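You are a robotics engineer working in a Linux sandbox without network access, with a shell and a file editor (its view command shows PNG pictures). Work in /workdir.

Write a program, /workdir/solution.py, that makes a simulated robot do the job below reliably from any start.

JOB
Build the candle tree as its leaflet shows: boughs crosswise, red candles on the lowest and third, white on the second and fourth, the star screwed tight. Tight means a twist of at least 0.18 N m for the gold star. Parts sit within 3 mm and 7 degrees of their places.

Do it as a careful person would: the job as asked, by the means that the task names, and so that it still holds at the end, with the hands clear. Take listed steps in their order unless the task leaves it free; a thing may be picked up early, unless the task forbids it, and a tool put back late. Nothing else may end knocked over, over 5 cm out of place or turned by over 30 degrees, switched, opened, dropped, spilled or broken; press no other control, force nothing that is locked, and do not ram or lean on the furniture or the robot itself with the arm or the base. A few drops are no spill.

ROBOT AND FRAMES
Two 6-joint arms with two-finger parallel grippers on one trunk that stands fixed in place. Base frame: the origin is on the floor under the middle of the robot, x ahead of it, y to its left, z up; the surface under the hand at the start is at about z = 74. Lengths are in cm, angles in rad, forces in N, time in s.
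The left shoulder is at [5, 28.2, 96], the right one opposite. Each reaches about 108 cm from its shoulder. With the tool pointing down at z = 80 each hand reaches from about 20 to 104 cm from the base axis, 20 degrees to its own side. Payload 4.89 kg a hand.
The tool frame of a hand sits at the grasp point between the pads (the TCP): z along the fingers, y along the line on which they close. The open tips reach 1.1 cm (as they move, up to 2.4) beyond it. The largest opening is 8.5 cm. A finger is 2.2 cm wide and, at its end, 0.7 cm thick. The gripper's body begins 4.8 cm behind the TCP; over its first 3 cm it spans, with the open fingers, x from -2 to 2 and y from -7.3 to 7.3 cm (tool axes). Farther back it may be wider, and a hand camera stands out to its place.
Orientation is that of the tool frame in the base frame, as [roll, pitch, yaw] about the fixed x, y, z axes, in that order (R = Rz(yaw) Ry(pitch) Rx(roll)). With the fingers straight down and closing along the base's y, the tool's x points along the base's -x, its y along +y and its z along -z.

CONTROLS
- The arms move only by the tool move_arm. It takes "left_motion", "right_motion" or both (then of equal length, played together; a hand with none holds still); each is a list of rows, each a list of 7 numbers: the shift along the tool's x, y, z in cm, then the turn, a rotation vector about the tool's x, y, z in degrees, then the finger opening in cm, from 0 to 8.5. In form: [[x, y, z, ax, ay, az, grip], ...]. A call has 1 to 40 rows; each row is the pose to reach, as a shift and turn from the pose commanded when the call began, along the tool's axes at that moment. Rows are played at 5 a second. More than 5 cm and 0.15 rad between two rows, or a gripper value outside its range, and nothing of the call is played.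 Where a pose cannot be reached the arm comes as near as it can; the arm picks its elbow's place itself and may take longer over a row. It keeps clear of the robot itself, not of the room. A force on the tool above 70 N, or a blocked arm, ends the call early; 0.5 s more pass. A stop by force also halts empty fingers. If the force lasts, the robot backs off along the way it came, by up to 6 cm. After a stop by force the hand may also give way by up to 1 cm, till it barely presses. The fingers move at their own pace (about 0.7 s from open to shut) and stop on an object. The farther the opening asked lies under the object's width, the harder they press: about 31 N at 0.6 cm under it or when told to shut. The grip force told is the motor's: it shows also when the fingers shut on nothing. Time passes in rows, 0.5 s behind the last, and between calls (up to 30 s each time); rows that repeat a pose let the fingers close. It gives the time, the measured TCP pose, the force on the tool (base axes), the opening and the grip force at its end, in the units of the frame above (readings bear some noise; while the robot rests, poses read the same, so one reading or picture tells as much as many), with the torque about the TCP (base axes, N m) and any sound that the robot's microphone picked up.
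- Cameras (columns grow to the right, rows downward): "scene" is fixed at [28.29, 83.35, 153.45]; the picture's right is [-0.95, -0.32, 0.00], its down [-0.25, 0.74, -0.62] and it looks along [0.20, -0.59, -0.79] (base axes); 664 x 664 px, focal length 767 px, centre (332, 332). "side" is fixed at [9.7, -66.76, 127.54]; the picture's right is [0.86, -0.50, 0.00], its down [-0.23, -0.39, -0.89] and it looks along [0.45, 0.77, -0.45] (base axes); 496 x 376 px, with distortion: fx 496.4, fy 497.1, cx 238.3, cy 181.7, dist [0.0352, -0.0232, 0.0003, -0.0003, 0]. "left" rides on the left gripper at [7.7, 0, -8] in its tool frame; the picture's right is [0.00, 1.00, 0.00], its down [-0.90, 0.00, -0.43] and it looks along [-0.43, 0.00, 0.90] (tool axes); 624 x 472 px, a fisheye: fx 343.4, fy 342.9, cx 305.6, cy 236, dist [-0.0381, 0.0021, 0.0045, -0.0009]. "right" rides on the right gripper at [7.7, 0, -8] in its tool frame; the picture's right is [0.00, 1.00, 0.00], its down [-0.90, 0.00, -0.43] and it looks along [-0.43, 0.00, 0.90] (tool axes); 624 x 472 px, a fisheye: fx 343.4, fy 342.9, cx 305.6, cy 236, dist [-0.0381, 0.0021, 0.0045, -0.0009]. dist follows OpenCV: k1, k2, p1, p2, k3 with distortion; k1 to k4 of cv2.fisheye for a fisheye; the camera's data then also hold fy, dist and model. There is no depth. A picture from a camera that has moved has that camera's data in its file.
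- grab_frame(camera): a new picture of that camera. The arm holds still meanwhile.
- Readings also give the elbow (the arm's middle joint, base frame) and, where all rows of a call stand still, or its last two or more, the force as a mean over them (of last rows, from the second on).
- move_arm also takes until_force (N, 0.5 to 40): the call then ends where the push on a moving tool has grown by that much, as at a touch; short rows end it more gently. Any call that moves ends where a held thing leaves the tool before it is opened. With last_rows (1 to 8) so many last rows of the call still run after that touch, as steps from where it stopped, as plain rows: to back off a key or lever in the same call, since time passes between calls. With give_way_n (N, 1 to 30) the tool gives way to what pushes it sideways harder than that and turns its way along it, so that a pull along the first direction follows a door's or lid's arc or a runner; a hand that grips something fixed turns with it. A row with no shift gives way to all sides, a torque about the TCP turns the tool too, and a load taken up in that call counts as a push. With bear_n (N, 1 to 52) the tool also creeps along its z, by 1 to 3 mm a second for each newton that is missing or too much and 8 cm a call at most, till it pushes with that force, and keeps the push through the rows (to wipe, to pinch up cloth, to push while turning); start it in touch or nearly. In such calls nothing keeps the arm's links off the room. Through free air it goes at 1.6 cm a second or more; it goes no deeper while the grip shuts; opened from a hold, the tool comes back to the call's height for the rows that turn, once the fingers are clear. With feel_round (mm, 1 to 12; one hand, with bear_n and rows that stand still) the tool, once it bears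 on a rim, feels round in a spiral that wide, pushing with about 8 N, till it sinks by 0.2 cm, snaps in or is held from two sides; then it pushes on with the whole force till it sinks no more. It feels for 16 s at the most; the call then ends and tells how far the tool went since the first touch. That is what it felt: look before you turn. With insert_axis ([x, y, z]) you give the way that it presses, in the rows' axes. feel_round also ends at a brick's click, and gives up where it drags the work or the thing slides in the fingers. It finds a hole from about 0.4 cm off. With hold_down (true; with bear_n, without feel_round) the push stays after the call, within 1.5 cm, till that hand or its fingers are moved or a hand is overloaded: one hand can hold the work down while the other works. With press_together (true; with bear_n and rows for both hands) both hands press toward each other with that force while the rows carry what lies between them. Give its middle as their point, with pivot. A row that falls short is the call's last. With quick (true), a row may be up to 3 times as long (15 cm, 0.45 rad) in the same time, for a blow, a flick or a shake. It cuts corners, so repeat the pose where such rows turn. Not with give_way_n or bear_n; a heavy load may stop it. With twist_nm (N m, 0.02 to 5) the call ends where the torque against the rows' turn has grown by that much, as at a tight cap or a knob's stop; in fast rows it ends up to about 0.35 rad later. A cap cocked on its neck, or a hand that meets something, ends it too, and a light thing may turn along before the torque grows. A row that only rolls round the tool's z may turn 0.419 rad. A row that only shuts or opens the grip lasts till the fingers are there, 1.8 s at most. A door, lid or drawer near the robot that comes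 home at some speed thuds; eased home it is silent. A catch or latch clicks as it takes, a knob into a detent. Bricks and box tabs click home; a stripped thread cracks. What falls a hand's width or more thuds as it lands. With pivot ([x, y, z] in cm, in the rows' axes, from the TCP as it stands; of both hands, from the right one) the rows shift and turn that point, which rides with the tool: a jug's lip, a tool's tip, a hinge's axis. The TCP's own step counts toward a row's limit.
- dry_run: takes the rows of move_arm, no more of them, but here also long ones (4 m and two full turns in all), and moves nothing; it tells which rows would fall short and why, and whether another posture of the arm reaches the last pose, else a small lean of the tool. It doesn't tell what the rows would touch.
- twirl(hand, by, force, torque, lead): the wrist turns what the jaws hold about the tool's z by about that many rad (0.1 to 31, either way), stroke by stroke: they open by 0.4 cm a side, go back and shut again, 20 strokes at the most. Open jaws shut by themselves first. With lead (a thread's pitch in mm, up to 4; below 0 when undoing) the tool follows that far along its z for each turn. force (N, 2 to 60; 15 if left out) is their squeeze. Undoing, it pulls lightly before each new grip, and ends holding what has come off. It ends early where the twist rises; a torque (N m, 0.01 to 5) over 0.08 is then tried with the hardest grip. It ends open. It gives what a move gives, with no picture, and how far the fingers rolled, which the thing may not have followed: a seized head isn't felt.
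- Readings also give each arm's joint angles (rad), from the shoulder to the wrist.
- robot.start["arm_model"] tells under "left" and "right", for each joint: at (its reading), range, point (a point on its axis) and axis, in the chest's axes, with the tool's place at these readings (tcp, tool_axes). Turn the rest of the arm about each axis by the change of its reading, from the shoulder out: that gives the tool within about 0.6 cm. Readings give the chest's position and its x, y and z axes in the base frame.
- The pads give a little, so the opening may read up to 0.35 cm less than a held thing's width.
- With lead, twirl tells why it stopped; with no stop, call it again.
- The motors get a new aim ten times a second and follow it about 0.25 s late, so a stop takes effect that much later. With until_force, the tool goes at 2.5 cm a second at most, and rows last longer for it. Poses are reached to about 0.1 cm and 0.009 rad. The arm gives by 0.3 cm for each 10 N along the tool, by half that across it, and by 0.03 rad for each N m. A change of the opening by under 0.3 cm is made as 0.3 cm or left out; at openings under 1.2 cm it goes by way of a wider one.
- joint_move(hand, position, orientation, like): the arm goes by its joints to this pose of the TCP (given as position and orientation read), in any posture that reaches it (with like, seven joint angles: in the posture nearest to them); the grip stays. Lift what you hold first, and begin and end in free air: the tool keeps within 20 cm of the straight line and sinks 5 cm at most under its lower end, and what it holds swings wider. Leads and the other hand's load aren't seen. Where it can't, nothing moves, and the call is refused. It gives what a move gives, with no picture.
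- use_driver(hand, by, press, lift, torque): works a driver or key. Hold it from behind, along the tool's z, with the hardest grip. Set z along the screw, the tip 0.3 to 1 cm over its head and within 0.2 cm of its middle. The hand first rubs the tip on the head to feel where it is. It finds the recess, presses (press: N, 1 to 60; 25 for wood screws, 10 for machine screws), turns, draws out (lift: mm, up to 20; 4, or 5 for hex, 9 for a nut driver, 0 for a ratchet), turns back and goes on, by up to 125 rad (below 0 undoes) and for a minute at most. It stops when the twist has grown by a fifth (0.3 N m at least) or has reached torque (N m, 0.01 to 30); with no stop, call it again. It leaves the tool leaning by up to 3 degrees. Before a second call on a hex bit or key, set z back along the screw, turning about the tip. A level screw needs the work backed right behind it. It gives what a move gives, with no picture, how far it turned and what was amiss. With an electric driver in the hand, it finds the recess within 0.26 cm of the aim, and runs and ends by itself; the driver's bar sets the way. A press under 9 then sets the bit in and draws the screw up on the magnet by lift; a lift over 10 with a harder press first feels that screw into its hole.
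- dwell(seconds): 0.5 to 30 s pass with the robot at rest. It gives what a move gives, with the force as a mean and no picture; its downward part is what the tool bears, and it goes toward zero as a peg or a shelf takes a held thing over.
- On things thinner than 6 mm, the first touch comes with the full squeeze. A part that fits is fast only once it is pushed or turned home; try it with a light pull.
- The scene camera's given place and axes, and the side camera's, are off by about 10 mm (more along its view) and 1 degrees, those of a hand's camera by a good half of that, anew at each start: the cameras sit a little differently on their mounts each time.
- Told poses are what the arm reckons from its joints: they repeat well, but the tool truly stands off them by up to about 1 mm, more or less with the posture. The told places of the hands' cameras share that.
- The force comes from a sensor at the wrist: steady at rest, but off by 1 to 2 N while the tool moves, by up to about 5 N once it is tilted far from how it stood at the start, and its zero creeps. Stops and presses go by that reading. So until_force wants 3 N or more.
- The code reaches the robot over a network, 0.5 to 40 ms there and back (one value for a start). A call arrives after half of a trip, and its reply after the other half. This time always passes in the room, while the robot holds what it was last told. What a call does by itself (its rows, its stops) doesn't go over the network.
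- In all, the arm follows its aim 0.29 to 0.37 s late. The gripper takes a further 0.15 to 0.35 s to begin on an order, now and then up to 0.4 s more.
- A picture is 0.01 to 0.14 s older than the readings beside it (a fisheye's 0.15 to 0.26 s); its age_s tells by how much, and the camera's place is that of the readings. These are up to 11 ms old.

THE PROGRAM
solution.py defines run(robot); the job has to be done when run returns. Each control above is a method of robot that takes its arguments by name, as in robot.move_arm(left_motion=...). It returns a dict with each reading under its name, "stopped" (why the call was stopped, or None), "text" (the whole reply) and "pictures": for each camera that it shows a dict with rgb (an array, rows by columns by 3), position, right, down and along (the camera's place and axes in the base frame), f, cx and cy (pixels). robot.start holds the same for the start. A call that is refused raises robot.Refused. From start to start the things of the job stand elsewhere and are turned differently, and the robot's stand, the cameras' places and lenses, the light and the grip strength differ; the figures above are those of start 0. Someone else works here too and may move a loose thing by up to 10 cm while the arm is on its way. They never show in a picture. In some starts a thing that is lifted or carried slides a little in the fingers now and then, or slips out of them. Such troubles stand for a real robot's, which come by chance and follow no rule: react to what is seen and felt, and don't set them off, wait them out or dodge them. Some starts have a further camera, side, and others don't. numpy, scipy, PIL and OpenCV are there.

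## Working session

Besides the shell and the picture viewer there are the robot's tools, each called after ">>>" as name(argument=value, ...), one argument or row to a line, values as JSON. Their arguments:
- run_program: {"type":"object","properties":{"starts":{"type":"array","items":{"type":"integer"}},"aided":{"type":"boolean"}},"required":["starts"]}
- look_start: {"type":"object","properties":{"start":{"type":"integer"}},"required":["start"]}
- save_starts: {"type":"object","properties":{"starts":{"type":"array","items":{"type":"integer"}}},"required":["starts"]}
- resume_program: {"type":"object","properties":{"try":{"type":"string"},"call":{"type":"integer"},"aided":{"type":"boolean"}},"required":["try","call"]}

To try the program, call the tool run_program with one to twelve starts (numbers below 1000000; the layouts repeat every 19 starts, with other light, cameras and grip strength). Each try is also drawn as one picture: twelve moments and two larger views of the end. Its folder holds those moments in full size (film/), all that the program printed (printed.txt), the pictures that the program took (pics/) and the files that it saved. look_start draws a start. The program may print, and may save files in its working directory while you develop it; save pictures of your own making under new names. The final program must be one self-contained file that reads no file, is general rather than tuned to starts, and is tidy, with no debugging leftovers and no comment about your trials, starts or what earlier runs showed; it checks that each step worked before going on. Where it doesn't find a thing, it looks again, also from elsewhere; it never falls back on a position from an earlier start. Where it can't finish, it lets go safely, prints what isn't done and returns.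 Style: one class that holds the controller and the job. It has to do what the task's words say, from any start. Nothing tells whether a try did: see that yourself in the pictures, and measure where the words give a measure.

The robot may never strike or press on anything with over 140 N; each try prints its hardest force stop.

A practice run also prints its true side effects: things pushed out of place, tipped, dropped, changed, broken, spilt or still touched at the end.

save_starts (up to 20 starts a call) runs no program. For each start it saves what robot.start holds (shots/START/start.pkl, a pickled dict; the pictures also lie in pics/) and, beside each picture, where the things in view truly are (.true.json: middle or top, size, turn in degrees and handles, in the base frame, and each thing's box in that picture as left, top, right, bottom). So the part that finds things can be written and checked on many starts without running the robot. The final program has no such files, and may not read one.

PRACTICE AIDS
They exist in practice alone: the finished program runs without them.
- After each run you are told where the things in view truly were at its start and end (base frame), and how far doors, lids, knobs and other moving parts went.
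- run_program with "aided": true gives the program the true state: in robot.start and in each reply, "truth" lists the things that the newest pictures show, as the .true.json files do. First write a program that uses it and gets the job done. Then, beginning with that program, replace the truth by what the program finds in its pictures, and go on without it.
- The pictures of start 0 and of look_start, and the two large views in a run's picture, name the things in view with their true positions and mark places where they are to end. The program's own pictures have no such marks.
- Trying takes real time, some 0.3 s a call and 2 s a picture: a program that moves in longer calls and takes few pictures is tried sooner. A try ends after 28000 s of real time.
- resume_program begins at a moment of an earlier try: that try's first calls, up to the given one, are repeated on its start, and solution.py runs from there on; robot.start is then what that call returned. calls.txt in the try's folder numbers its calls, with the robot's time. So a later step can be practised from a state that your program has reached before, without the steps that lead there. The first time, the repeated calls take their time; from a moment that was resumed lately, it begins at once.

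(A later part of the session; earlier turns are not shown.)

```bash
cd /workdir && sed -n 1,440p src/6_job.py
```

```text
# ---------------------------------------------------------------- the robot at work

NUDGES = np.vstack([np.zeros(3), circle(0.1, 0, count=6), circle(0.2, 0, count=8)])  # to feel for a hole
SCATTER = np.repeat((0.06, 0.3), 3)  # of the poses that an arm reaches
AWKWARD = 7.0  # the cost of a plan from which it is better to move the part first
TIGHT = 0.26  # N m; the job asks for at least 0.18


class TreeBuilder:
    """The controller and the job. A step that goes amiss raises RuntimeError and is then tried again."""

    def __init__(self, robot):
        self.robot = robot
        self.setbacks = (RuntimeError, ValueError, robot.Refused)
        self.failures, self.chance = 0, np.random.default_rng(0)
        self.reading = robot.start
        chest = shift(*self.reading["chest position"]) @ shift(z=-TABLE)
        chest[:3, :3] = np.transpose(self.reading["chest axes"])
        models = robot.start["arm_model"]
        self.arms = {hand: arm_geometry(models[hand], models[OTHER[hand]], chest) for hand in HANDS}
        self.table = dict.fromkeys(HANDS, TABLE)
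        self.mount = dict.fromkeys(HANDS, shift())
        self.tint = dict.fromkeys(HANDS)
        self.held = dict.fromkeys(HANDS)
        self.aim = {hand: self.pose(hand) for hand in HANDS}
        self.opening = {hand: min(8.5, self.width(hand)) for hand in HANDS}
        self.relief = np.full(PLAN, -1, np.float32)
        self.clutter = np.full(PLAN, -99, np.float32)
        self.doubt = np.zeros(PLAN, int)
        self.stand = make_stand()
        self.tree = [self.stand]
        self.post_measured = False
        self.boughs = [make_bough(length, colour) for length, colour in LEAFLET]
        self.candles = [make_candle(colour) for _, colour in LEAFLET * 2 if colour]
        self.loose = self.boughs + [make_star()] + self.candles + [make_bead() for _ in LEAFLET]

    # ---- moving

    def pose(self, hand):
        pose = shift(*self.reading[hand + "_position"]) @ shift(z=-self.table[hand])
        pose[:3, :3] = Rotation.from_euler("xyz", self.reading[hand + "_orientation"]).as_matrix()
        return pose

    def force(self, hand):
        return np.array(self.reading[hand + "_ft_force"])

    def width(self, hand):
        return self.reading[hand + "_width"]

    def twist(self, hand):
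        return self.reading[hand + "_ft_torque"][2]

    def rows(self, hand, poses):
        rows, spin = [], np.zeros(3)
        for pose in poses:
            row = as_vector(inv(self.aim[hand]) @ pose)
            spin = min((row[3:] + whole * unit(row[3:]) for whole in (0, -360)), key=lambda way: norm(way - spin))
            rows.append(np.r_[row[:3], spin, self.opening[hand]].tolist())
        return rows

    def move(self, hand, *goals, opening=None, step=4.0, step_angle=7.5, free=False, **options):
        """Moves through the goals. False if the arm stopped short of the last.

        Rows count from the commanded pose, the aim. As the arm gives under load, a reading
        corrects the aim only in free air and after a stop."""
        if opening is not None:
            self.opening[hand] = opening
        poses = trace(self.arms[hand], (self.aim[hand], *goals), step, step_angle)
        while poses:
            rows = list(itertools.takewhile(lambda row: norm(row[3:6]) < 200, self.rows(hand, poses[:40])))
            self.reading = self.robot.move_arm(**{hand + "_motion": rows}, **options)
            self.aim[hand], poses = poses[len(rows) - 1], poses[len(rows):]
            error = as_vector(inv(self.aim[hand]) @ self.pose(hand))
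            DBG("move", self, hand, self.aim[hand], error, options)
            stopped = self.reading["stopped"] or norm(error[:3]) > 1 or norm(error[3:]) > 4
            if free or stopped:
                self.aim[hand] = self.aim[hand] @ motion(error - 0.75 * np.clip(error, -SCATTER, SCATTER))
            self.check_grip(hand)
            if stopped:
                return False
        return True

    def go(self, hand, *goals, **options):
        if not self.move(hand, *goals, free=True, **options):
            raise RuntimeError(f"the {hand} hand was stopped on its way")

    def set_fingers(self, hand, opening):
        self.move(hand, self.aim[hand], self.aim[hand], opening=opening)

    def check_grip(self, hand):
        held = self.held[hand]
        if held and (self.width(hand) < held.width / 2 or "left the tool" in str(self.reading["stopped"])):
            self.held[hand] = None
            held.part.last_seen = self.pose(hand) @ held.inner
            raise RuntimeError(f"the {held.part.name} slipped out of the fingers")

    def reachable(self, hand, *goals):
        rows = self.rows(hand, trace(self.arms[hand], (self.aim[hand], *goals), 30, 45))
        try:
            reply = self.robot.dry_run(**{hand + "_motion": rows})
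        except self.robot.Refused:
            return False
        DBG("dry", reply["text"])
        return "every row is in reach" in reply["text"]

    def things(self, *without):
        return [part for part in self.tree + self.loose
                if part.pose is not None and not any(part is other for other in without)]

    def racked(self):
        return [part for part in self.things() if part.kind == "candle" and abs(part.pose[2, 3] - RACK_FLOOR) < 0.03]

    def maps(self, *without):
        return obstacle_maps(self.clutter, self.things(*without))

    def roomy(self, hand, tool, maps, margin):
        """Whether the hand, with what it holds, keeps this margin from everything."""
        width, held = round(self.width(hand)), self.held[hand]
        points = np.vstack(hand_points(width) + ((apply(held.inner, held.part.skin[::5]),) if held else ()))
        return hazard(self.arms[hand], tool, width, maps) < np.inf and gap(maps, apply(tool, points), 0.8) >= margin

    def travel(self, hand, goal, opening=None):
        """Goes up, across and down to the goal. An empty hand crosses, and sets its fingers, above the post's height."""
        arm, maps, start = self.arms[hand], self.maps(), self.aim[hand]
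        lowest = 0 if self.held[hand] or apart(start, goal) < 8 else STUD_TOP + 5
        step, hub = 3.0 if self.held[hand] else 4.5, shift(50, 22 * SIDE[hand], 30) @ pointing()
        for stops in ((start, goal), (start, hub, goal)):
            line = [start] + trace(arm, stops, step - 0.1, 7.2)
            for height in np.arange(max(lowest, min(start[2, 3], goal[2, 3])), 48, 2.5):
                way = [raised(arm, tool, height) for tool in line]
                if all(self.roomy(hand, tool, maps, 2.0) for tool in trace(arm, way, 2.3, 8)):
                    if opening not in (None, self.opening[hand]) and way[0] is not start:
                        self.go(hand, way.pop(0), step=step)
                    return self.go(hand, *way, goal, opening=opening, step=step)
        raise RuntimeError(f"there is no free way for the {hand} hand")

    def park(self, hand):
        place = shift(44, 7 + 55 * SIDE[hand], 38) @ pointing()
        if norm(as_vector(inv(place) @ self.aim[hand])) > 2:
            self.travel(hand, place)

    def lookout(self, hand, tool, rise):
        """A pose above the given one, moved on if there is room, so that the camera looks down on the spot."""
        maps, ahead = self.maps(), -unit(tool[:2, 0])
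        poses = [shift(*(ahead * forward), rise) @ tool for forward in (0, 1.5, 3, 4.5, 6)]
        return (poses[:1] + list(itertools.takewhile(lambda pose: self.roomy(hand, pose, maps, 1.25), poses[1:])))[-1]

    # ---- looking

    def look(self, hand):
        self.reading = self.robot.dwell(seconds=0.5)
        self.check_grip(hand)
        picture = self.robot.grab_frame(camera=hand)["pictures"][hand]
        view = make_view(picture, hand, self.pose(hand), self.width(hand))
        view.told = shift(z=-self.table[hand]) @ view.told
        view.tint = self.tint[hand]
        view.loads = [placed(held.part, self.pose(side) @ held.inner) for side, held in self.held.items() if held]
        set_mount(view, self.mount[hand])
        DBG("look", self, view)
        return view

    def overview(self, hand, stations):
        """Pictures from high above the table; a station is the camera's x and y and the hand's yaw and tilt."""
        self.park(OTHER[hand])
        views = []
        for x, y, yaw, tilt in stations:
            tool = shift(x, y, 42) @ pointing(yaw, tilt) @ shift(*-CAMERA)
            if self.roomy(hand, tool, self.maps(), 2.0):
                self.travel(hand, tool, opening=0)
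                views.append(self.look(hand))
        return views

    def sweep(self, hand, offset=0):
        """An overview of this hand's half of the table."""
        side = SIDE[hand]
        rows = ((39, (49, 35, 21, 7), 0, 10), (52, (1, 14, 28, 42), 85, 12), (65, (49, 35, 21, 7), -60, 0))
        return self.overview(hand, [(x + offset, 13 + side * (y + offset), side * yaw, tilt - 18 * (k == 2))
                                    for x, ys, yaw, tilt in rows for k, y in enumerate(ys)])

    def prepare(self):
        """Surveys the table with both hands and calibrates their cameras on it."""
        for hand in HANDS:
            self.go(hand, at_height(self.aim[hand], 38), opening=0)
        everything = []
        for hand in HANDS:
            views = []
            for offset in (0, -5):
                views += self.sweep(hand, offset)
                self.tint[hand] = table_tint(views)
                for view in views:
                    view.tint = self.tint[hand]
                result = calibrate(views)
                if result:
                    break
            else:
                raise RuntimeError(f"the {hand} camera could not be calibrated")
            self.mount[hand], rise = result
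            self.table[hand] += rise
            self.aim[hand] = shift(z=-rise) @ self.aim[hand]
            DBG("cal", hand, as_vector(self.mount[hand]), rise)
            for view in views:
                view.told, view.tool = shift(z=-rise) @ view.told, shift(z=-rise) @ view.tool
                set_mount(view, self.mount[hand])
            everything += views
        self.take_stock(everything)
        return True

    def take_stock(self, views):
        """Brings the places of the parts and the map of all other things up to date."""
        scene = read_scene(views)
        scene.low &= self.doubt < 2
        if self.stand.pose is not None and not self.post_measured:
            whole = joined(self.tree)
            detect([whole], [], scene)
            self.follow_tree(shift(*(whole.pose - self.stand.pose)[:2, 3]) @ self.stand.pose)
        for part in self.loose:
            if part.pose is not None and scene.measured[cells(middle(part))] >= 0:
                result = measure_loose(part, part.pose, nearest_views(views, middle(part), 4), self.things(part))
                part.pose, part.last_seen = (result.pose, None) if believable(part, result, True) else (None, part.pose)
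        detect(self.missing(), self.things(), scene)

        measured = scene.measured.copy()
        measured[cv2.dilate(top_map(self.things()), disc(1.5)) > 0] = 0
        measured[cv2.dilate(top_map(self.racked()), disc(1.75)) > 0] = 2
        measured[cv2.dilate(top_map(self.tree[1:]), disc(5)) > 0] = -1
        self.relief = np.where(measured >= 0, measured, self.relief)
        heights = cv2.morphologyEx(filled(self.relief), cv2.MORPH_OPEN, disc(0.75))
        self.clutter = np.where(heights > 1.2, heights, -99).astype(np.float32)
        DBG("stock", self, scene)

    def missing(self):
        return [part for part in self.tree + self.loose
                if part.pose is None and not any(held and held.part is part for held in self.held.values())]

    def look_round(self, place):
        """An overview of the surroundings of a place, taken with a free hand."""
        x, y = np.clip(place[0, 3] - 4, 42, 66), np.clip(place[1, 3], -35, 60)
        hand = max((hand for hand in HANDS if not self.held[hand]), key=lambda hand: SIDE[hand] * (y - 5))
        spots = [(x, y), *(circle(10, 0, count=6)[:, :2] + (x, y))]
        return self.overview(hand, [(*spot, 0, np.clip(spot[0] - place[0, 3] + 12, -5, 25)) for spot in spots])

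    def search(self, name):
        """Looks for lost parts where they were last seen, and for the part of this name all over the table."""
        for part in self.missing():
            if part.pose is None and part.last_seen is not None:
                views, part.last_seen = self.look_round(part.last_seen), None
                if not (part.host and self.confirm(part, views)):
                    part.host = None
                    self.take_stock(views)
        for offset in (4, -4):
            wanted = [part for part in self.loose if part.name == name]
            if self.stand.pose is None or 0 < len(wanted) == sum(part.name == name for part in self.missing()):
                self.take_stock([view for hand in HANDS if not self.held[hand] for view in self.sweep(hand, offset)])

    def locate(self, part, views):
        """Measures a loose part from close by. A spot that disappoints twice is left out of later searches."""
        result = measure_loose(part, part.pose, views, self.things(part))
        newest = fit(part, result.pose, views[-1:], (0.1, 0.1, 0.1, 1, 1, 1), self.things(part))
        DBG("locate", part.name, round(result.score, 2), round(result.marks, 2), round(newest.score, 2))
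        if not (believable(part, result, expected=True) and newest.score > 0.3):
            self.doubt += cv2.dilate(top_map([part]), disc(1)) > 0
            part.pose, part.last_seen = None, part.pose
            raise RuntimeError(f"the {part.name} is not where it was")
        part.pose = result.pose

    def follow_tree(self, pose):
        change = pose @ inv(self.stand.pose)
        for part in self.tree:
            part.pose = change @ part.pose

    def locate_tree(self, views):
        result = fit(joined(self.tree), self.stand.pose, views, (0.3, 0.3, 0.005, 0.01, 0.01, 0.01))
        DBG("tree", self, result)
        if not believable(self.stand, result, expected=True):
            self.post_measured = False
            self.take_stock(self.look_round(self.stand.pose))
            raise RuntimeError("the stand is not where it was")
        self.follow_tree(upright(result.pose))

    def measure_post(self):
        """Finds how the square post is turned, from right above: by its outline, or by the boughs on it."""
        maps, whole = self.maps(), joined(self.tree)
        options = [(hazard(self.arms[hand], tool, 4, maps) + abs(yaw) / 200, hand, tool)
                   for hand in HANDS if not self.held[hand] for yaw in range(-150, 151, 30)
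                   for tool in [shift(*self.stand.pose[:2, 3], STUD_TOP + 10) @ pointing(yaw) @ shift(*-CAMERA)]]
        _, hand, tool = min(options, key=lambda option: option[0])
        self.park(OTHER[hand])
        self.travel(hand, shift(z=5) @ tool)
        before = self.stand.pose
        self.locate_tree([self.look(hand)])
        views = []
        for offset in circle(1.2, 0, count=3):
            self.go(hand, shift(*offset) @ self.stand.pose @ inv(before) @ tool)
            views.append(self.look(hand))
        spread = (0.3, 0.3, 0.1, 0.3, 0.3, 40)
        best = max((fit(whole, self.stand.pose @ turn(z=yaw), views, spread) for yaw in range(-75, 91, 15)),
                   key=lambda result: result.score)
        self.follow_tree(upright(fit(whole, best.pose, views, spread).pose))
        self.post_measured = True
        DBG("post", self)

    def check_held(self, hand, view):
        """Measures how the held part sits in the fingers now; it can slide along them and swivel between them."""
        held = self.held[hand]
        grip = inv(held.inner)
        pivot = shift(*apply(grip, (0, 0, 1.5))) @ turn(z=bearing(grip[:, 1]) - 90)
        result = fit(held.part, view.tool @ held.inner, [view], (0.05, 0.05, 0.2, 0.2, 3, 0.2), self.things(), pivot=pivot)
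        DBG("held", self, hand, as_vector(inv(view.tool @ held.inner) @ result.pose), result)
        if result.score > 0.4:
            held.inner = inv(view.tool) @ result.pose

    # ---- picking up

    def pick_options(self, part, purpose, maps):
        """All ways to take a loose part, cheapest first."""
        options = [Record(cost=cost + grasp.cost - 0.01 * SIDE[hand] * pose[1, 3], hand=hand, part=part, grasp=grasp,
                          pose=pose)
                   for hand in HANDS for grasp in grasps(part, purpose)
                   for cost, pose in grasp_options(self.arms[hand], part, part.pose, grasp, maps, twins(part))[:3]]
        return sorted(options, key=lambda option: option.cost)

    def first_reachable(self, plans):
        """The cheapest plan whose poses, and those above them, the robot confirms that it can reach.

        After repeated setbacks the choice varies, so that the same plan does not fail again and again."""
        for plan in sorted(plans, key=lambda plan: plan.cost + self.chance.uniform(0, self.failures // 2))[:12]:
            self.park(OTHER[plan.hand])
            tools = [self.aim[plan.hand]] + plan.tools
            stops = [raised(self.arms[plan.hand], tool, height) for tool in tools for height in (30, 0, 30)]
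            if self.reachable(plan.hand, *stops[2:]):
                return plan
            DBG("unreachable", plan.hand, [t[:3, 3] for t in plan.tools])
        return None

    def take_hold(self, plan):
        """Goes to a part, measures it twice on the way down and closes the fingers on it."""
        hand, part, grasp = plan.hand, plan.part, plan.grasp
        part.pose = plan.pose
        self.travel(hand, self.lookout(hand, part.pose @ grasp.tool, 10), opening=grasp.opening)
        views = [self.look(hand)]
        self.locate(part, views)
        self.go(hand, shift(z=10) @ part.pose @ grasp.tool)
        self.descend(hand, shift(z=4) @ part.pose @ grasp.tool)
        views.append(self.look(hand))
        self.locate(part, views)
        self.descend(hand, shift(z=3) @ part.pose @ grasp.tool, part.pose @ grasp.tool)
        self.close(hand, part, grasp)

    def pick(self, plan):
        """Takes hold of a part and lifts it, first drawing it out if it lies under a bough."""
        self.take_hold(plan)
        tool, roof = self.aim[plan.hand], cv2.dilate(top_map(self.tree[1:]), disc(0.5))
        points = apply(tool @ self.held[plan.hand].inner, plan.part.skin)
        outward, drawn = unit((tool - self.stand.pose)[:3, 3] * (1, 1, 0)), np.array([0, 0, 0.3])
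        while (roof[cells(points + drawn)] > points[:, 2].max()).any() and norm(drawn) < 20:
            drawn += 0.5 * outward
        self.move(plan.hand, *(shift(*drawn) @ shift(z=z) @ tool for z in (0, 3)), step=0.5, until_force=15)

    def descend(self, hand, *goals):
        """Goes down with a light touch. If something is in the way, backs off and looks at the place again."""
        start = self.aim[hand]
        if not self.move(hand, *goals, step=0.5, until_force=5) and norm((self.aim[hand] - goals[-1])[:3, 3]) > 0.3:
            self.go(hand, at_height(self.aim[hand], start[2, 3] + 3), step=1)
            self.take_stock(self.look_round(goals[-1]))
            raise RuntimeError(f"something is in the way of the {hand} hand")

    def close(self, hand, part, grasp):
        self.set_fingers(hand, 0)
        if abs(self.width(hand) - grasp.width + 0.1) > 0.4:
            self.set_fingers(hand, grasp.opening)
            part.pose, part.last_seen = None, part.pose
            raise RuntimeError(f"the fingers missed the {part.name}")
        slip = (inv(self.pose(hand)) @ part.pose @ grasp.tool)[:3, 3]
        self.held[hand] = Record(part=part, width=grasp.width, inner=shift(slip[0], 0, slip[2]) @ inv(grasp.tool),
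                                 tries=3 if part.kind in ("candle", "star") else 1)
        DBG("closed", self, hand, part)
        part.pose = None

    def release(self, hand, room=1.2):
        held, self.held[hand] = self.held[hand], None
        held.part.pose = self.pose(hand) @ held.inner
        self.set_fingers(hand, held.width + room)

    def rise(self, hand, height=4):
        self.go(hand, shift(z=height) @ self.aim[hand], step=1)

    def seat_options(self, hand, part, seat, tool, width, maps):
        """The turns of a part in its seat at which the hand, holding it so, has room, cheapest first."""
        changes = [change for change in twins(part) if lean(change) < 1]
        options, grasp = [], Record(tool=tool, opening=width + 1.2)
        for cost, pose in grasp_options(self.arms[hand], part, seat, grasp, maps, changes):
            change = inv(seat) @ pose
            options.append((cost + 0.5 * (part.kind == "candle") * abs((change @ tool)[1, 1]), change))
        return sorted(options, key=lambda option: option[0])

    def mount_plans(self, part, seat, maps):
        """The ways to take a loose part that also let the hand put it into the seat."""
        plans, at_seat = [], {}
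        for plan in self.pick_options(part, "mount", maps):
            key = (plan.hand, plan.grasp.tool.tobytes())
            if key not in at_seat:
                at_seat[key] = self.seat_options(plan.hand, part, seat, plan.grasp.tool, plan.grasp.width, maps)
            for cost, change in at_seat[key][:2]:
                tools = [pose @ plan.grasp.tool for pose in (plan.pose, seat @ change)]
                plans.append(Record(**{**vars(plan), "cost": plan.cost + cost}, goal=seat @ change, tools=tools))
        return plans

    def fetch(self, name, seat):
        """Gets a part of this name into a hand, ready for the seat, or else moves a part to make that possible."""
        parts = [part for part in self.loose if part.name == name and part.pose is not None]
        if not parts:
            raise RuntimeError(f"no {name} was found")
        plans = [plan for part in parts for plan in self.mount_plans(part, seat, self.maps(part))]
        for plan in plans:
            plan.cost -= 0.3 * max(0, 22 - apart(plan.pose, self.stand.pose))  # what lies near the tree goes first
        plan = self.first_reachable(plans)
        DBG("plan", name, len(plans), plan and (plan.hand, round(plan.cost, 2), [as_vector(t @ inv(pointing())) for t in plan.tools]))
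        if plan:
            if not (plan.cost > AWKWARD and self.set_aside(plan.part, seat) or self.make_way(plan)):
                self.pick(plan)
        elif not any(lying(part) and self.pass_over(part) or self.unblock(part, seat) for part in parts):
            raise RuntimeError(f"there is no room to handle the {name}")

    def unblock(self, part, seat=None):
        """Sets a part aside, or else the neighbour that is most in its way. False if neither helps."""
        def ways(others):
            maps = self.maps(part, *others)
            return len(self.pick_options(part, "shift", maps) + ([] if seat is None else self.mount_plans(part, seat, maps)))

        if self.set_aside(part, seat):
            return True
        near = [other for other in self.things(part, *self.tree)
                if min(apart(other.pose, place) for place in (part.pose, self.stand.pose)) < 18]
        near.sort(key=lambda other: (-ways([other]), apart(other.pose, part.pose)))
        return ways(near) > ways([]) and any(self.set_aside(other) for other in near[:3])

    def pass_over(self, part):
        """Picks up a lying part by its foot and gives it to the other hand, which takes it along its axis."""
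        plans = self.pick_options(part, "pass", self.maps(part))
        for plan in plans:
```

```bash
cd /workdir && sed -n 441,871p src/6_job.py
```

```text
            plan.tools = [plan.pose @ plan.grasp.tool]
        plan = self.first_reachable(plans)
        if not plan:
            return False
        giver, taker = plan.hand, OTHER[plan.hand]
        grasp, maps = grasps(placed(part, shift()), "mount")[0], self.maps(part)
        meetings = []
        for x, y, z in itertools.product((46, 52, 58), range(-24, 33, 8), (14, 22, 32)):
            pose = shift(x, y, z) @ turn(z=90 * SIDE[taker]) @ turn(y=45)
            for change in twins(part):
                tools = {giver: pose @ plan.grasp.tool, taker: pose @ change @ grasp.tool}
                if abs((change @ grasp.tool)[0, 1]) > 0.99:
                    cost = sum(hazard(self.arms[hand], shift(z=-5) @ tool @ shift(z=-back), 5, maps)
                               for hand, tool in tools.items() for back in (0, 10))
                    meetings.append((cost + z / 100 + 5 / (1 + apart(pose, self.stand.pose)), pose, change))
        _, pose, change = min(meetings, key=lambda meeting: meeting[0])
        self.pick(plan)
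        self.travel(giver, pose @ plan.grasp.tool)
        self.check_held(giver, self.look(giver))
        pose = self.pose(giver) @ self.held[giver].inner @ change
        self.travel(taker, pose @ grasp.tool @ shift(-3, 0, -10), opening=grasp.opening + 1)
        views = []
        for back in (3.5, 0):
            views.append(self.look(taker))
            self.check_grip(giver)
            result = fit(part, pose, views, (0.2, 0.2, 0.15, 1, 2, 1))
            DBG("pass", as_vector(inv(pose) @ result.pose), result.score)
            pose = result.pose if result.score > 0.35 else pose
            self.go(taker, pose @ grasp.tool @ shift(z=-back), step=0.5, until_force=6)
        self.close(taker, placed(part, pose), grasp)
        self.held[taker].part = part
        self.release(giver)
        part.pose = None
        self.go(giver, self.aim[giver] @ shift(z=-10), step=1.5)
        self.park(giver)
        return True

    def effort(self, part, maps):
        """The cost of the easiest grasp of a part."""
        return min((cost for grasp in grasps(part, "pass" if lying(part) else "mount") for hand in HANDS
                    for cost, _ in grasp_options(self.arms[hand], part, part.pose, grasp, maps, twins(part))),
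                   default=np.inf)

    def bare_table(self, maps):
        """Plan map of the distance to the nearest thing, edge of the table or place that has not been seen."""
        bare = cv2.morphologyEx(np.uint8((self.relief >= 0) & (self.relief < 1.2)), cv2.MORPH_CLOSE, disc(0.75))
        return CELL * ndimage.distance_transform_edt(cv2.erode(bare, disc(0.5), borderValue=0) * (maps[..., 0] < 0))

    def resting_places(self, part, pose, maps):
        """Copies of a part on bare spots clear of the tree, the near and roomy ones first."""
        room, centre = self.bare_table(maps), middle(placed(part, pose))
        centred = shift(*-centre[:2], -apply(pose, part.skin)[:, 2].min()) @ pose
        spots = [spot for spot in grid(3.0).reshape(-1, 3) if room[cells(spot)] > 3.5 and spot[0] < 78]
        for spot in sorted(spots, key=lambda spot: abs(norm(spot - centre) - 12) - 4 * min(room[cells(spot)], 7)):
            for yaw in (0, 45, -45, 90, -90):
                goal = placed(part, shift(*spot) @ turn(z=yaw) @ centred)
                points = apply(goal.pose, part.skin)[:, :2]
                if room[cells(points)].min() > 2.2 and norm(points - self.stand.pose[:2, 3], axis=1).min() > 19:
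                    yield goal

    def carry_plans(self, options, goal, maps, limit):
        """Those ways to take a part that also let the hand put it down at the goal, at a cost under the limit."""
        plans = []
        for option in options:
            tool = option.pose @ option.grasp.tool
            tools = [tool, goal @ inv(option.part.pose) @ tool]
            if hazard(self.arms[option.hand], tools[1], option.grasp.opening, maps) < limit:
                plans.append(Record(**vars(option), tools=tools))
        return plans

    def set_aside(self, part, seat=None):
        """Moves a part to where it is easy to take, and to bring to the seat if one is given. False if it can't."""
        maps = self.maps(part)
        options = self.pick_options(part, "shift", maps)[:8]
        for goal in itertools.islice(self.resting_places(part, part.pose, maps), 150 if options else 0):
            plans = self.carry_plans(options, goal.pose, maps, 0.6)
            handy = plans and self.effort(goal, maps) < 2 and (
                seat is None or lying(part) or any(way.cost < AWKWARD - 1 for way in self.mount_plans(goal, seat, maps)))
            plan = handy and self.first_reachable(plans)
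            if plan:
                DBG("aside", part.name, middle(goal), round(plan.cost, 2))
                self.pick(plan)
                self.set_down(plan.hand, plan.tools[1])
                return True
        return False

    def set_down(self, hand, tool):
        """Takes what the hand holds to a place on the table, lowers it till it touches and lets go."""
        held = self.held[hand]
        held.part.host = None
        self.travel(hand, shift(z=4) @ tool)
        drop = apply(self.aim[hand] @ held.inner, held.part.skin)[:, 2].min()
        if self.move(hand, shift(z=0.6 - drop) @ self.aim[hand], step=0.4, until_force=5):
            self.move(hand, shift(z=-0.8) @ self.aim[hand], step=0.1, until_force=3)
        self.release(hand)
        self.rise(hand)

    def make_way(self, plan):
        """Sets aside a loose part that the tree would cover or hem in after this plan. False if there is none."""
        tree = self.tree + [placed(plan.part, plan.goal)]
        later, roof = obstacle_maps(self.clutter, tree), cv2.dilate(top_map(tree[1:]), disc(0.75))
        near = [part for part in self.loose
                if part is not plan.part and part.pose is not None and apart(part.pose, self.stand.pose) < 28]
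        return any(self.unblock(part) for part in near
                   if roof[cells(apply(part.pose, part.skin))].max() > 0
                   or self.effort(part, later) > (5 if part.kind == "candle" else 2))

    def site_cost(self, pose, racked, margin):
        """How awkward the two lowest levels are to build on a stand at this pose; infinite if there is no room."""
        maps, costs = obstacle_maps(self.clutter, racked + [placed(self.stand, pose)]), []
        for level, model in enumerate(self.boughs[:2]):
            bough = placed(model, pose @ bough_seat(level))
            tips = apply(bough.pose, bough.skin[abs(bough.skin[:, 0]) > 7])
            if gap(maps, tips, 0) < margin or any(norm((tips - middle(candle))[:, :2], axis=1).min() < 1.5 + margin
                                                  for candle in racked):
                return np.inf
            parts = [bough] + [placed(self.candles[0], bough.pose @ seat) for seat in cup_seats(bough)]
            costs += [self.effort(part, maps) for part in parts]
        bare = obstacle_maps(self.clutter, racked)
        trapped = any(not self.pick_options(part, "shift", maps) and self.pick_options(part, "shift", bare)
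                      for part in self.things(self.stand, *racked) if apart(part.pose, pose) < 25)
        DBG("costs", np.array(costs), trapped)
        return np.inf if trapped or max(costs) > 3 - margin else sum(costs)

    def settle_stand(self):
        """Chooses the way that the lowest bough will point. If neither has room, slides the stand and gives False."""
        racked, here = self.racked(), self.stand.pose
        costs = [self.site_cost(here @ turn(z=yaw), racked, 0.5) for yaw in (0, 90)]
        DBG("site", costs)
        if min(costs) < np.inf:
            self.stand.pose = here @ turn(z=90 * np.argmin(costs))
            return True
        maps, fixed = self.maps(self.stand), obstacle_maps(self.clutter, racked)
        room, options = self.bare_table(fixed), self.pick_options(self.stand, "shift", maps)
        for offset in np.vstack([circle(distance, 0, count=16) for distance in (2.5, 4.5, 7, 10, 14)]):
            goal = shift(*offset) @ here
            clear = room[cells(here[:3, 3] + np.outer(np.linspace(0, 1, 9), offset))]
            if (clear[-1] < 7 or clear.min() < min(clear[0] - CELL, 7)
                    or all(self.site_cost(goal @ turn(z=yaw), racked, 1.25) == np.inf for yaw in (0, 90))):
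                continue
            track = top_map([placed(self.stand, shift(*offset * share) @ here) for share in (0.25, 0.5, 0.75, 1)])
            track = cv2.dilate(track, disc(0.5))
            hit = [part for part in self.things(self.stand) if track[cells(apply(part.pose, part.skin))].max() > 0]
            if any(self.set_aside(part) for part in hit):
                return False
            plan = not hit and self.first_reachable(self.carry_plans(options, goal, maps, 3))
            if plan:
                DBG("aside", "stand", goal[:3, 3], plan.cost)
                self.post_measured = False
                self.take_hold(plan)
                tools = [shift(*offset * share) @ shift(z=z) @ self.aim[plan.hand]
                         for share, z in ((0, 0.6), (1, 0.6), (1, 0))]
                self.move(plan.hand, *tools, step=0.3, until_force=30)
                self.release(plan.hand, 2)
                self.stand.pose = upright(self.stand.pose)
                return False
        raise RuntimeError("the stand has no room for the boughs")

    # ---- building

    def thread(self, hand):
        """Guides the held bough or bead down the post till it rests."""
        held, part = self.held[hand], self.held[hand].part
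        floor, offset = part.seat[2, 3], np.zeros(2)

        def tool(height):
            return shift(*offset) @ at_height(self.stand.pose @ part.seat, height) @ inv(held.inner)

        aside = 5.0 * (part.kind == "bough")  # right above the post, a bough would hide the stand
        self.travel(hand, min((tool(STUD_TOP + 2.5) @ shift(y=side * aside) for side in (-1, 1)),
                              key=lambda pose: posture(self.arms[hand], pose).strain))
        view = self.look(hand)
        self.check_held(hand, view)
        self.locate_tree([view])
        self.go(hand, tool(STUD_TOP + 2.5), tool(STUD_TOP + 0.8), step=1.5)
        free, snags, spins = self.force(hand), 0, iter((-4, 8, -12, 16, -8))
        stages = [height for height in (POST_TOP - 1.2, POST_TOP - 2.5, 14, 8) if height > floor + 1] + [floor + 0.6]
        while stages and snags < 5:
            went = self.move(hand, tool(stages[0]), until_force=10, step=0.25 if stages[0] > 18 or snags else 0.5)
            height = (self.pose(hand) @ held.inner)[2, 3]
            if not went:
                self.move(hand, tool(height - 0.2), step=0.1)  # a light press tells which way the post pushes
            push = (self.force(hand) - free)[:2]
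            DBG("thread", went, round(height, 2), self.force(hand) - free, offset, self.twist(hand))
            if norm(push) > 1.2:
                offset += min(0.03 * norm(push), 0.08) * unit(push)
            elif not went and part.kind == "bough" and height > POST_TOP - 1.2:
                self.follow_tree(self.stand.pose @ turn(z=next(spins)))
            if went:
                stages.pop(0)
            else:
                snags += 1
                self.go(hand, tool(height + 0.6), step=0.3)
        touched = not stages and not self.move(hand, tool(floor - 0.7), step=0.1, until_force=5)
        DBG("seated", touched, round((self.pose(hand) @ held.inner)[2, 3] - floor, 2), self.force(hand) - free)
        if not touched:
            self.post_measured = False
            self.go(hand, tool(STUD_TOP + 2.5), step=0.5)
            raise RuntimeError(f"the {part.name} does not go down the post")

    def plant(self, hand):
        """Sets the held candle into its cup. Where it catches on the rim, the bough dips and shows that."""
        held, part = self.held[hand], self.held[hand].part

        def tool(rise):
            cup = part.host.pose @ part.seat
            return upright(cup, cup[2, 3] + rise) @ inv(held.inner)

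        self.travel(hand, self.lookout(hand, tool(0), 5))
        views = [self.look(hand)]
        self.locate_tree(views)
        self.locate_bough(part.host, views)
        self.go(hand, tool(5), tool(2.4), step=1.5)
        views.append(self.look(hand))
        self.check_held(hand, views[-1])
        self.locate_bough(part.host, views)
        above, below = tool(1.3), tool(0.15)
        for nudge in NUDGES[:7]:
            self.go(hand, shift(*nudge) @ above, step=0.5)
            self.move(hand, shift(*nudge) @ below, step=0.15, until_force=5)
            self.locate_bough(part.host, [self.look(hand)])
            error = inv(part.host.pose @ part.seat) @ self.pose(hand) @ held.inner
            DBG("planted", self, hand, nudge, as_vector(error))
            if error[2, 3] < 0.55:
                return
            self.go(hand, shift(*nudge) @ above, step=0.3)
        raise RuntimeError(f"the {part.name} does not go into its cup")

    def locate_bough(self, bough, views):
        """Measures a bough on the tree, where it has some play to swing and to see-saw."""
        result = fit(bough, bough.pose, views, (0.1, 0.1, 0.1, 1, 3, 3), self.things(bough))
        DBG("bough", as_vector(inv(bough.pose) @ result.pose), round(result.score, 2), round(result.marks, 2))
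        if result.score < 0.4:
            raise RuntimeError(f"the {bough.name} does not show on the tree")
        for part in self.tree:
            if part.host is bough:
                part.pose = result.pose @ inv(bough.pose) @ part.pose
        bough.pose = result.pose

    def crown(self, hand):
        """Sets the held star on the stud, on which it sinks till the thread begins."""
        held = self.held[hand]

        def tool(height):
            return at_height(self.stand.pose @ held.part.seat, height) @ inv(held.inner)

        self.travel(hand, self.lookout(hand, tool(STUD_TOP), 3))
        views = [self.look(hand)]
        self.locate_tree(views)
        self.go(hand, tool(STUD_TOP + 3))
        views.append(self.look(hand))
        self.check_held(hand, views[-1])
        self.locate_tree(views)
        for nudge in NUDGES:
            above = shift(*nudge) @ tool(STUD_TOP + 0.4)
            self.go(hand, above, step=0.5)
            touched = not self.move(hand, shift(*nudge) @ tool(POST_TOP - 0.1), step=0.1, until_force=4)
            DBG("star down", touched, nudge, (self.pose(hand) @ held.inner)[2, 3], self.force(hand))
            if touched and (self.pose(hand) @ held.inner)[2, 3] < STUD_TOP - 0.7:
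                return
            self.go(hand, above, step=0.5)
        raise RuntimeError("the star does not go onto the stud")

    def tighten(self, star):
        """Turns the star clockwise, half a turn at a time, till the wrist feels that it is tight."""
        grasp, maps, offset = grasps(star, "mount")[0], self.maps(star), np.zeros(2)

        def tool(yaw):
            return shift(*(self.stand.pose[:2, 3] + offset), star.pose[2, 3]) @ turn(z=yaw) @ grasp.tool

        def cost(hand, yaw):
            worst = max(hazard(self.arms[hand], tool(yaw + angle), 8, maps) for angle in range(-15, 196, 15))
            return worst + apart(self.aim[hand], star.pose) / 20 + abs(bearing(-tool(yaw + 90)[:, 0])) / 500

        hand, last = min(itertools.product(HANDS, range(0, 360, 15)), key=lambda option: cost(*option))
        self.park(OTHER[hand])
        self.travel(hand, shift(z=6) @ tool(last + 90), opening=8)
        views = [self.look(hand)]
        self.locate_tree(views)
        fits = [fit(star, star.pose @ turn(z=yaw), views, (0.1, 0.1, 0.2, 1, 1, 10)) for yaw in range(0, 180, 15)]
        yaw = bearing(max(fits, key=lambda result: result.score).pose[:, 0])
        DBG("staryaw", yaw, bearing(star.pose[:, 0]), [round(result.score, 2) for result in fits])
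        for stroke in range(20):
            first = tool(last + 10 + (yaw - last - 10) % 180)
            self.go(hand, at_height(first, self.aim[hand][2, 3]), step_angle=15)
            self.descend(hand, first)
            self.set_fingers(hand, 0)
            if abs(self.width(hand) - grasp.width) < 0.4:
                self.move(hand, tool(last), step_angle=6, bear_n=7, twist_nm=TIGHT - 0.02)
            push, twist = self.force(hand), self.twist(hand)
            DBG("stroke", stroke, self.pose(hand)[:3, 3], bearing(self.pose(hand)[:, 0]), push, twist, self.reading["stopped"])
            yaw, gripped = bearing((self.pose(hand) @ inv(grasp.tool))[:, 0]), abs(self.width(hand) - grasp.width) < 0.4
            self.set_fingers(hand, 8)
            offset += 0.015 * np.clip(push - self.force(hand), -4, 4)[:2]
            DBG("  twist", self.twist(hand) - twist, offset, self)
            tight = self.twist(hand) - twist >= TIGHT
            if tight or not gripped:
                break
        star.pose = shift(*star.pose[:3, 3]) @ turn(z=yaw)
        self.rise(hand, 6)
        if not (gripped and tight):
            raise RuntimeError("the star is not tight")
        return True

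    def sits(self, part, views):
        """Whether the pictures show a part in its seat."""
        views = nearest_views(views, (part.host.pose @ part.seat)[:3, 3], 7) or views
        if part.host is not self.stand:
            self.locate_bough(part.host, views)
        goal = part.host.pose @ part.seat
        floor = goal[2, 3] + (1.2 if part.kind == "candle" else -1)
        result = fit(part, goal, views, (0.1, 0.1, 0.4, 3, 3, 3), self.things(part), floor=floor)
        error = inv(goal) @ result.pose
        DBG("sits", part.name, as_vector(error), round(result.score, 2), round(result.marks, 2))
        return result.score > 0.5 and norm(error[:3, 3]) < 0.35 and lean(error) < 6

    def confirm(self, part, views):
        """Counts a part as mounted if it sits in its seat, and as lost if not. The star is judged by touch."""
        if views and not self.sits(part, views):
            part.pose, part.last_seen = None, part.pose
            return False
        if views:
            part.pose = part.host.pose @ part.seat
        self.loose = [other for other in self.loose if other is not part]
        self.tree.append(part)
        DBG("added", self, part)
        return True

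    def add(self, name, host, seat):
        """Works toward getting a part of this name into a seat, given in the frame of the part that carries it.

        Gives the part once it is there."""
        for hand, held in self.held.items():
            if held:
                held.tries -= 1
                if held.tries <= 0 or held.part.name != name:
                    self.put_away(hand)
        count = len(self.tree)
        self.search(name)
        if len(self.tree) > count:
            return self.tree[-1]
        if self.stand.pose is None:
            raise RuntimeError("no stand was found")
        if not self.post_measured:
            self.measure_post()
        if not any(self.held.values()) and (count > 1 or self.settle_stand()):
            self.fetch(name, host.pose @ seat)
        hand = next((hand for hand in HANDS if self.held[hand]), None)
        return hand and self.mount_part(hand, host, seat)

    def mount_part(self, hand, host, seat):
        """Puts the held part into its seat and lets go. Gives the part if it then sits there."""
        held, part = self.held[hand], self.held[hand].part
        options = self.seat_options(hand, part, host.pose @ seat, inv(held.inner), held.width, self.maps())
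        if not options:
            raise RuntimeError(f"there is no room to mount the {part.name} as it is held")
        part.host, part.seat = host, seat @ options[0][1]
        self.park(OTHER[hand])
        {"candle": self.plant, "star": self.crown}.get(part.kind, self.thread)(hand)
        self.release(hand)
        self.rise(hand)
        return self.confirm(part, [] if part.kind == "star" else [self.look(hand)]) and part

    def put_away(self, hand):
        """Lays what the hand holds on a bare spot."""
        held, maps = self.held[hand], self.maps()
        for goal in self.resting_places(held.part, self.aim[hand] @ held.inner, maps):
            if hazard(self.arms[hand], goal.pose @ inv(held.inner), held.width + 1.2, maps) < 1:
                return self.set_down(hand, goal.pose @ inv(held.inner))
        raise RuntimeError(f"there is no place to lay the {held.part.name} down")

    def persist(self, step, *details):
        """Repeats a step till it gives a result, or till there have been too many setbacks."""
        self.failures = 0
        for _ in range(24):
            try:
                result = step(*details)
                if result:
                    return result
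            except self.setbacks as setback:
                self.failures += 1
                if self.failures > 8:
                    raise
                print(f"Trying again: {setback}.")
        raise RuntimeError("the work makes no headway")

    def inspect(self):
        """Looks the tree over and puts back any candle that has left its cup. True if all were in place."""
        views = self.look_round(self.stand.pose)
        self.locate_tree(views)
        strays = [part for part in self.tree if part.kind == "candle" and not self.sits(part, views)]
        for part in strays:
            self.tree = [other for other in self.tree if other is not part]
            self.loose.append(part)
            part.pose, part.last_seen = None, part.pose
            self.persist(self.add, part.name, part.host, part.seat)
        return not strays

    def build(self):
        self.persist(self.prepare)
        for level, (bough, (_, colour)) in enumerate(zip(self.boughs, LEAFLET)):
            self.persist(self.add, bough.name, self.stand, bough_seat(level))
            self.persist(self.add, "bead", self.stand, bough_seat(level) @ shift(z=BOUGH_HEIGHT))
            for seat in cup_seats(bough) if colour else ():
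                self.persist(self.add, colour + " candle", bough, seat)
        self.persist(self.tighten, self.persist(self.add, "star", self.stand, bough_seat(len(LEAFLET))))
        self.persist(self.inspect)

    def withdraw(self, hand):
        """Lays down what the hand still holds and takes it clear of the work."""
        if self.held[hand]:
            self.put_away(hand)
        self.park(hand)
        return True

    def run(self):
        try:
            self.build()
            print("The candle tree is built and its star is tight.")
        except self.setbacks as setback:
            print(f"The job is not done: {setback}. Not on the tree:", ", ".join(part.name for part in self.loose) or "-")
        finally:
            for hand in sorted(HANDS, key=lambda hand: bool(self.held[hand])):
                try:
                    self.persist(self.withdraw, hand)
                except self.setbacks as setback:
                    print(f"The {hand} hand is not clear of the work: {setback}.")


def run(robot):
    TreeBuilder(robot).run()
```

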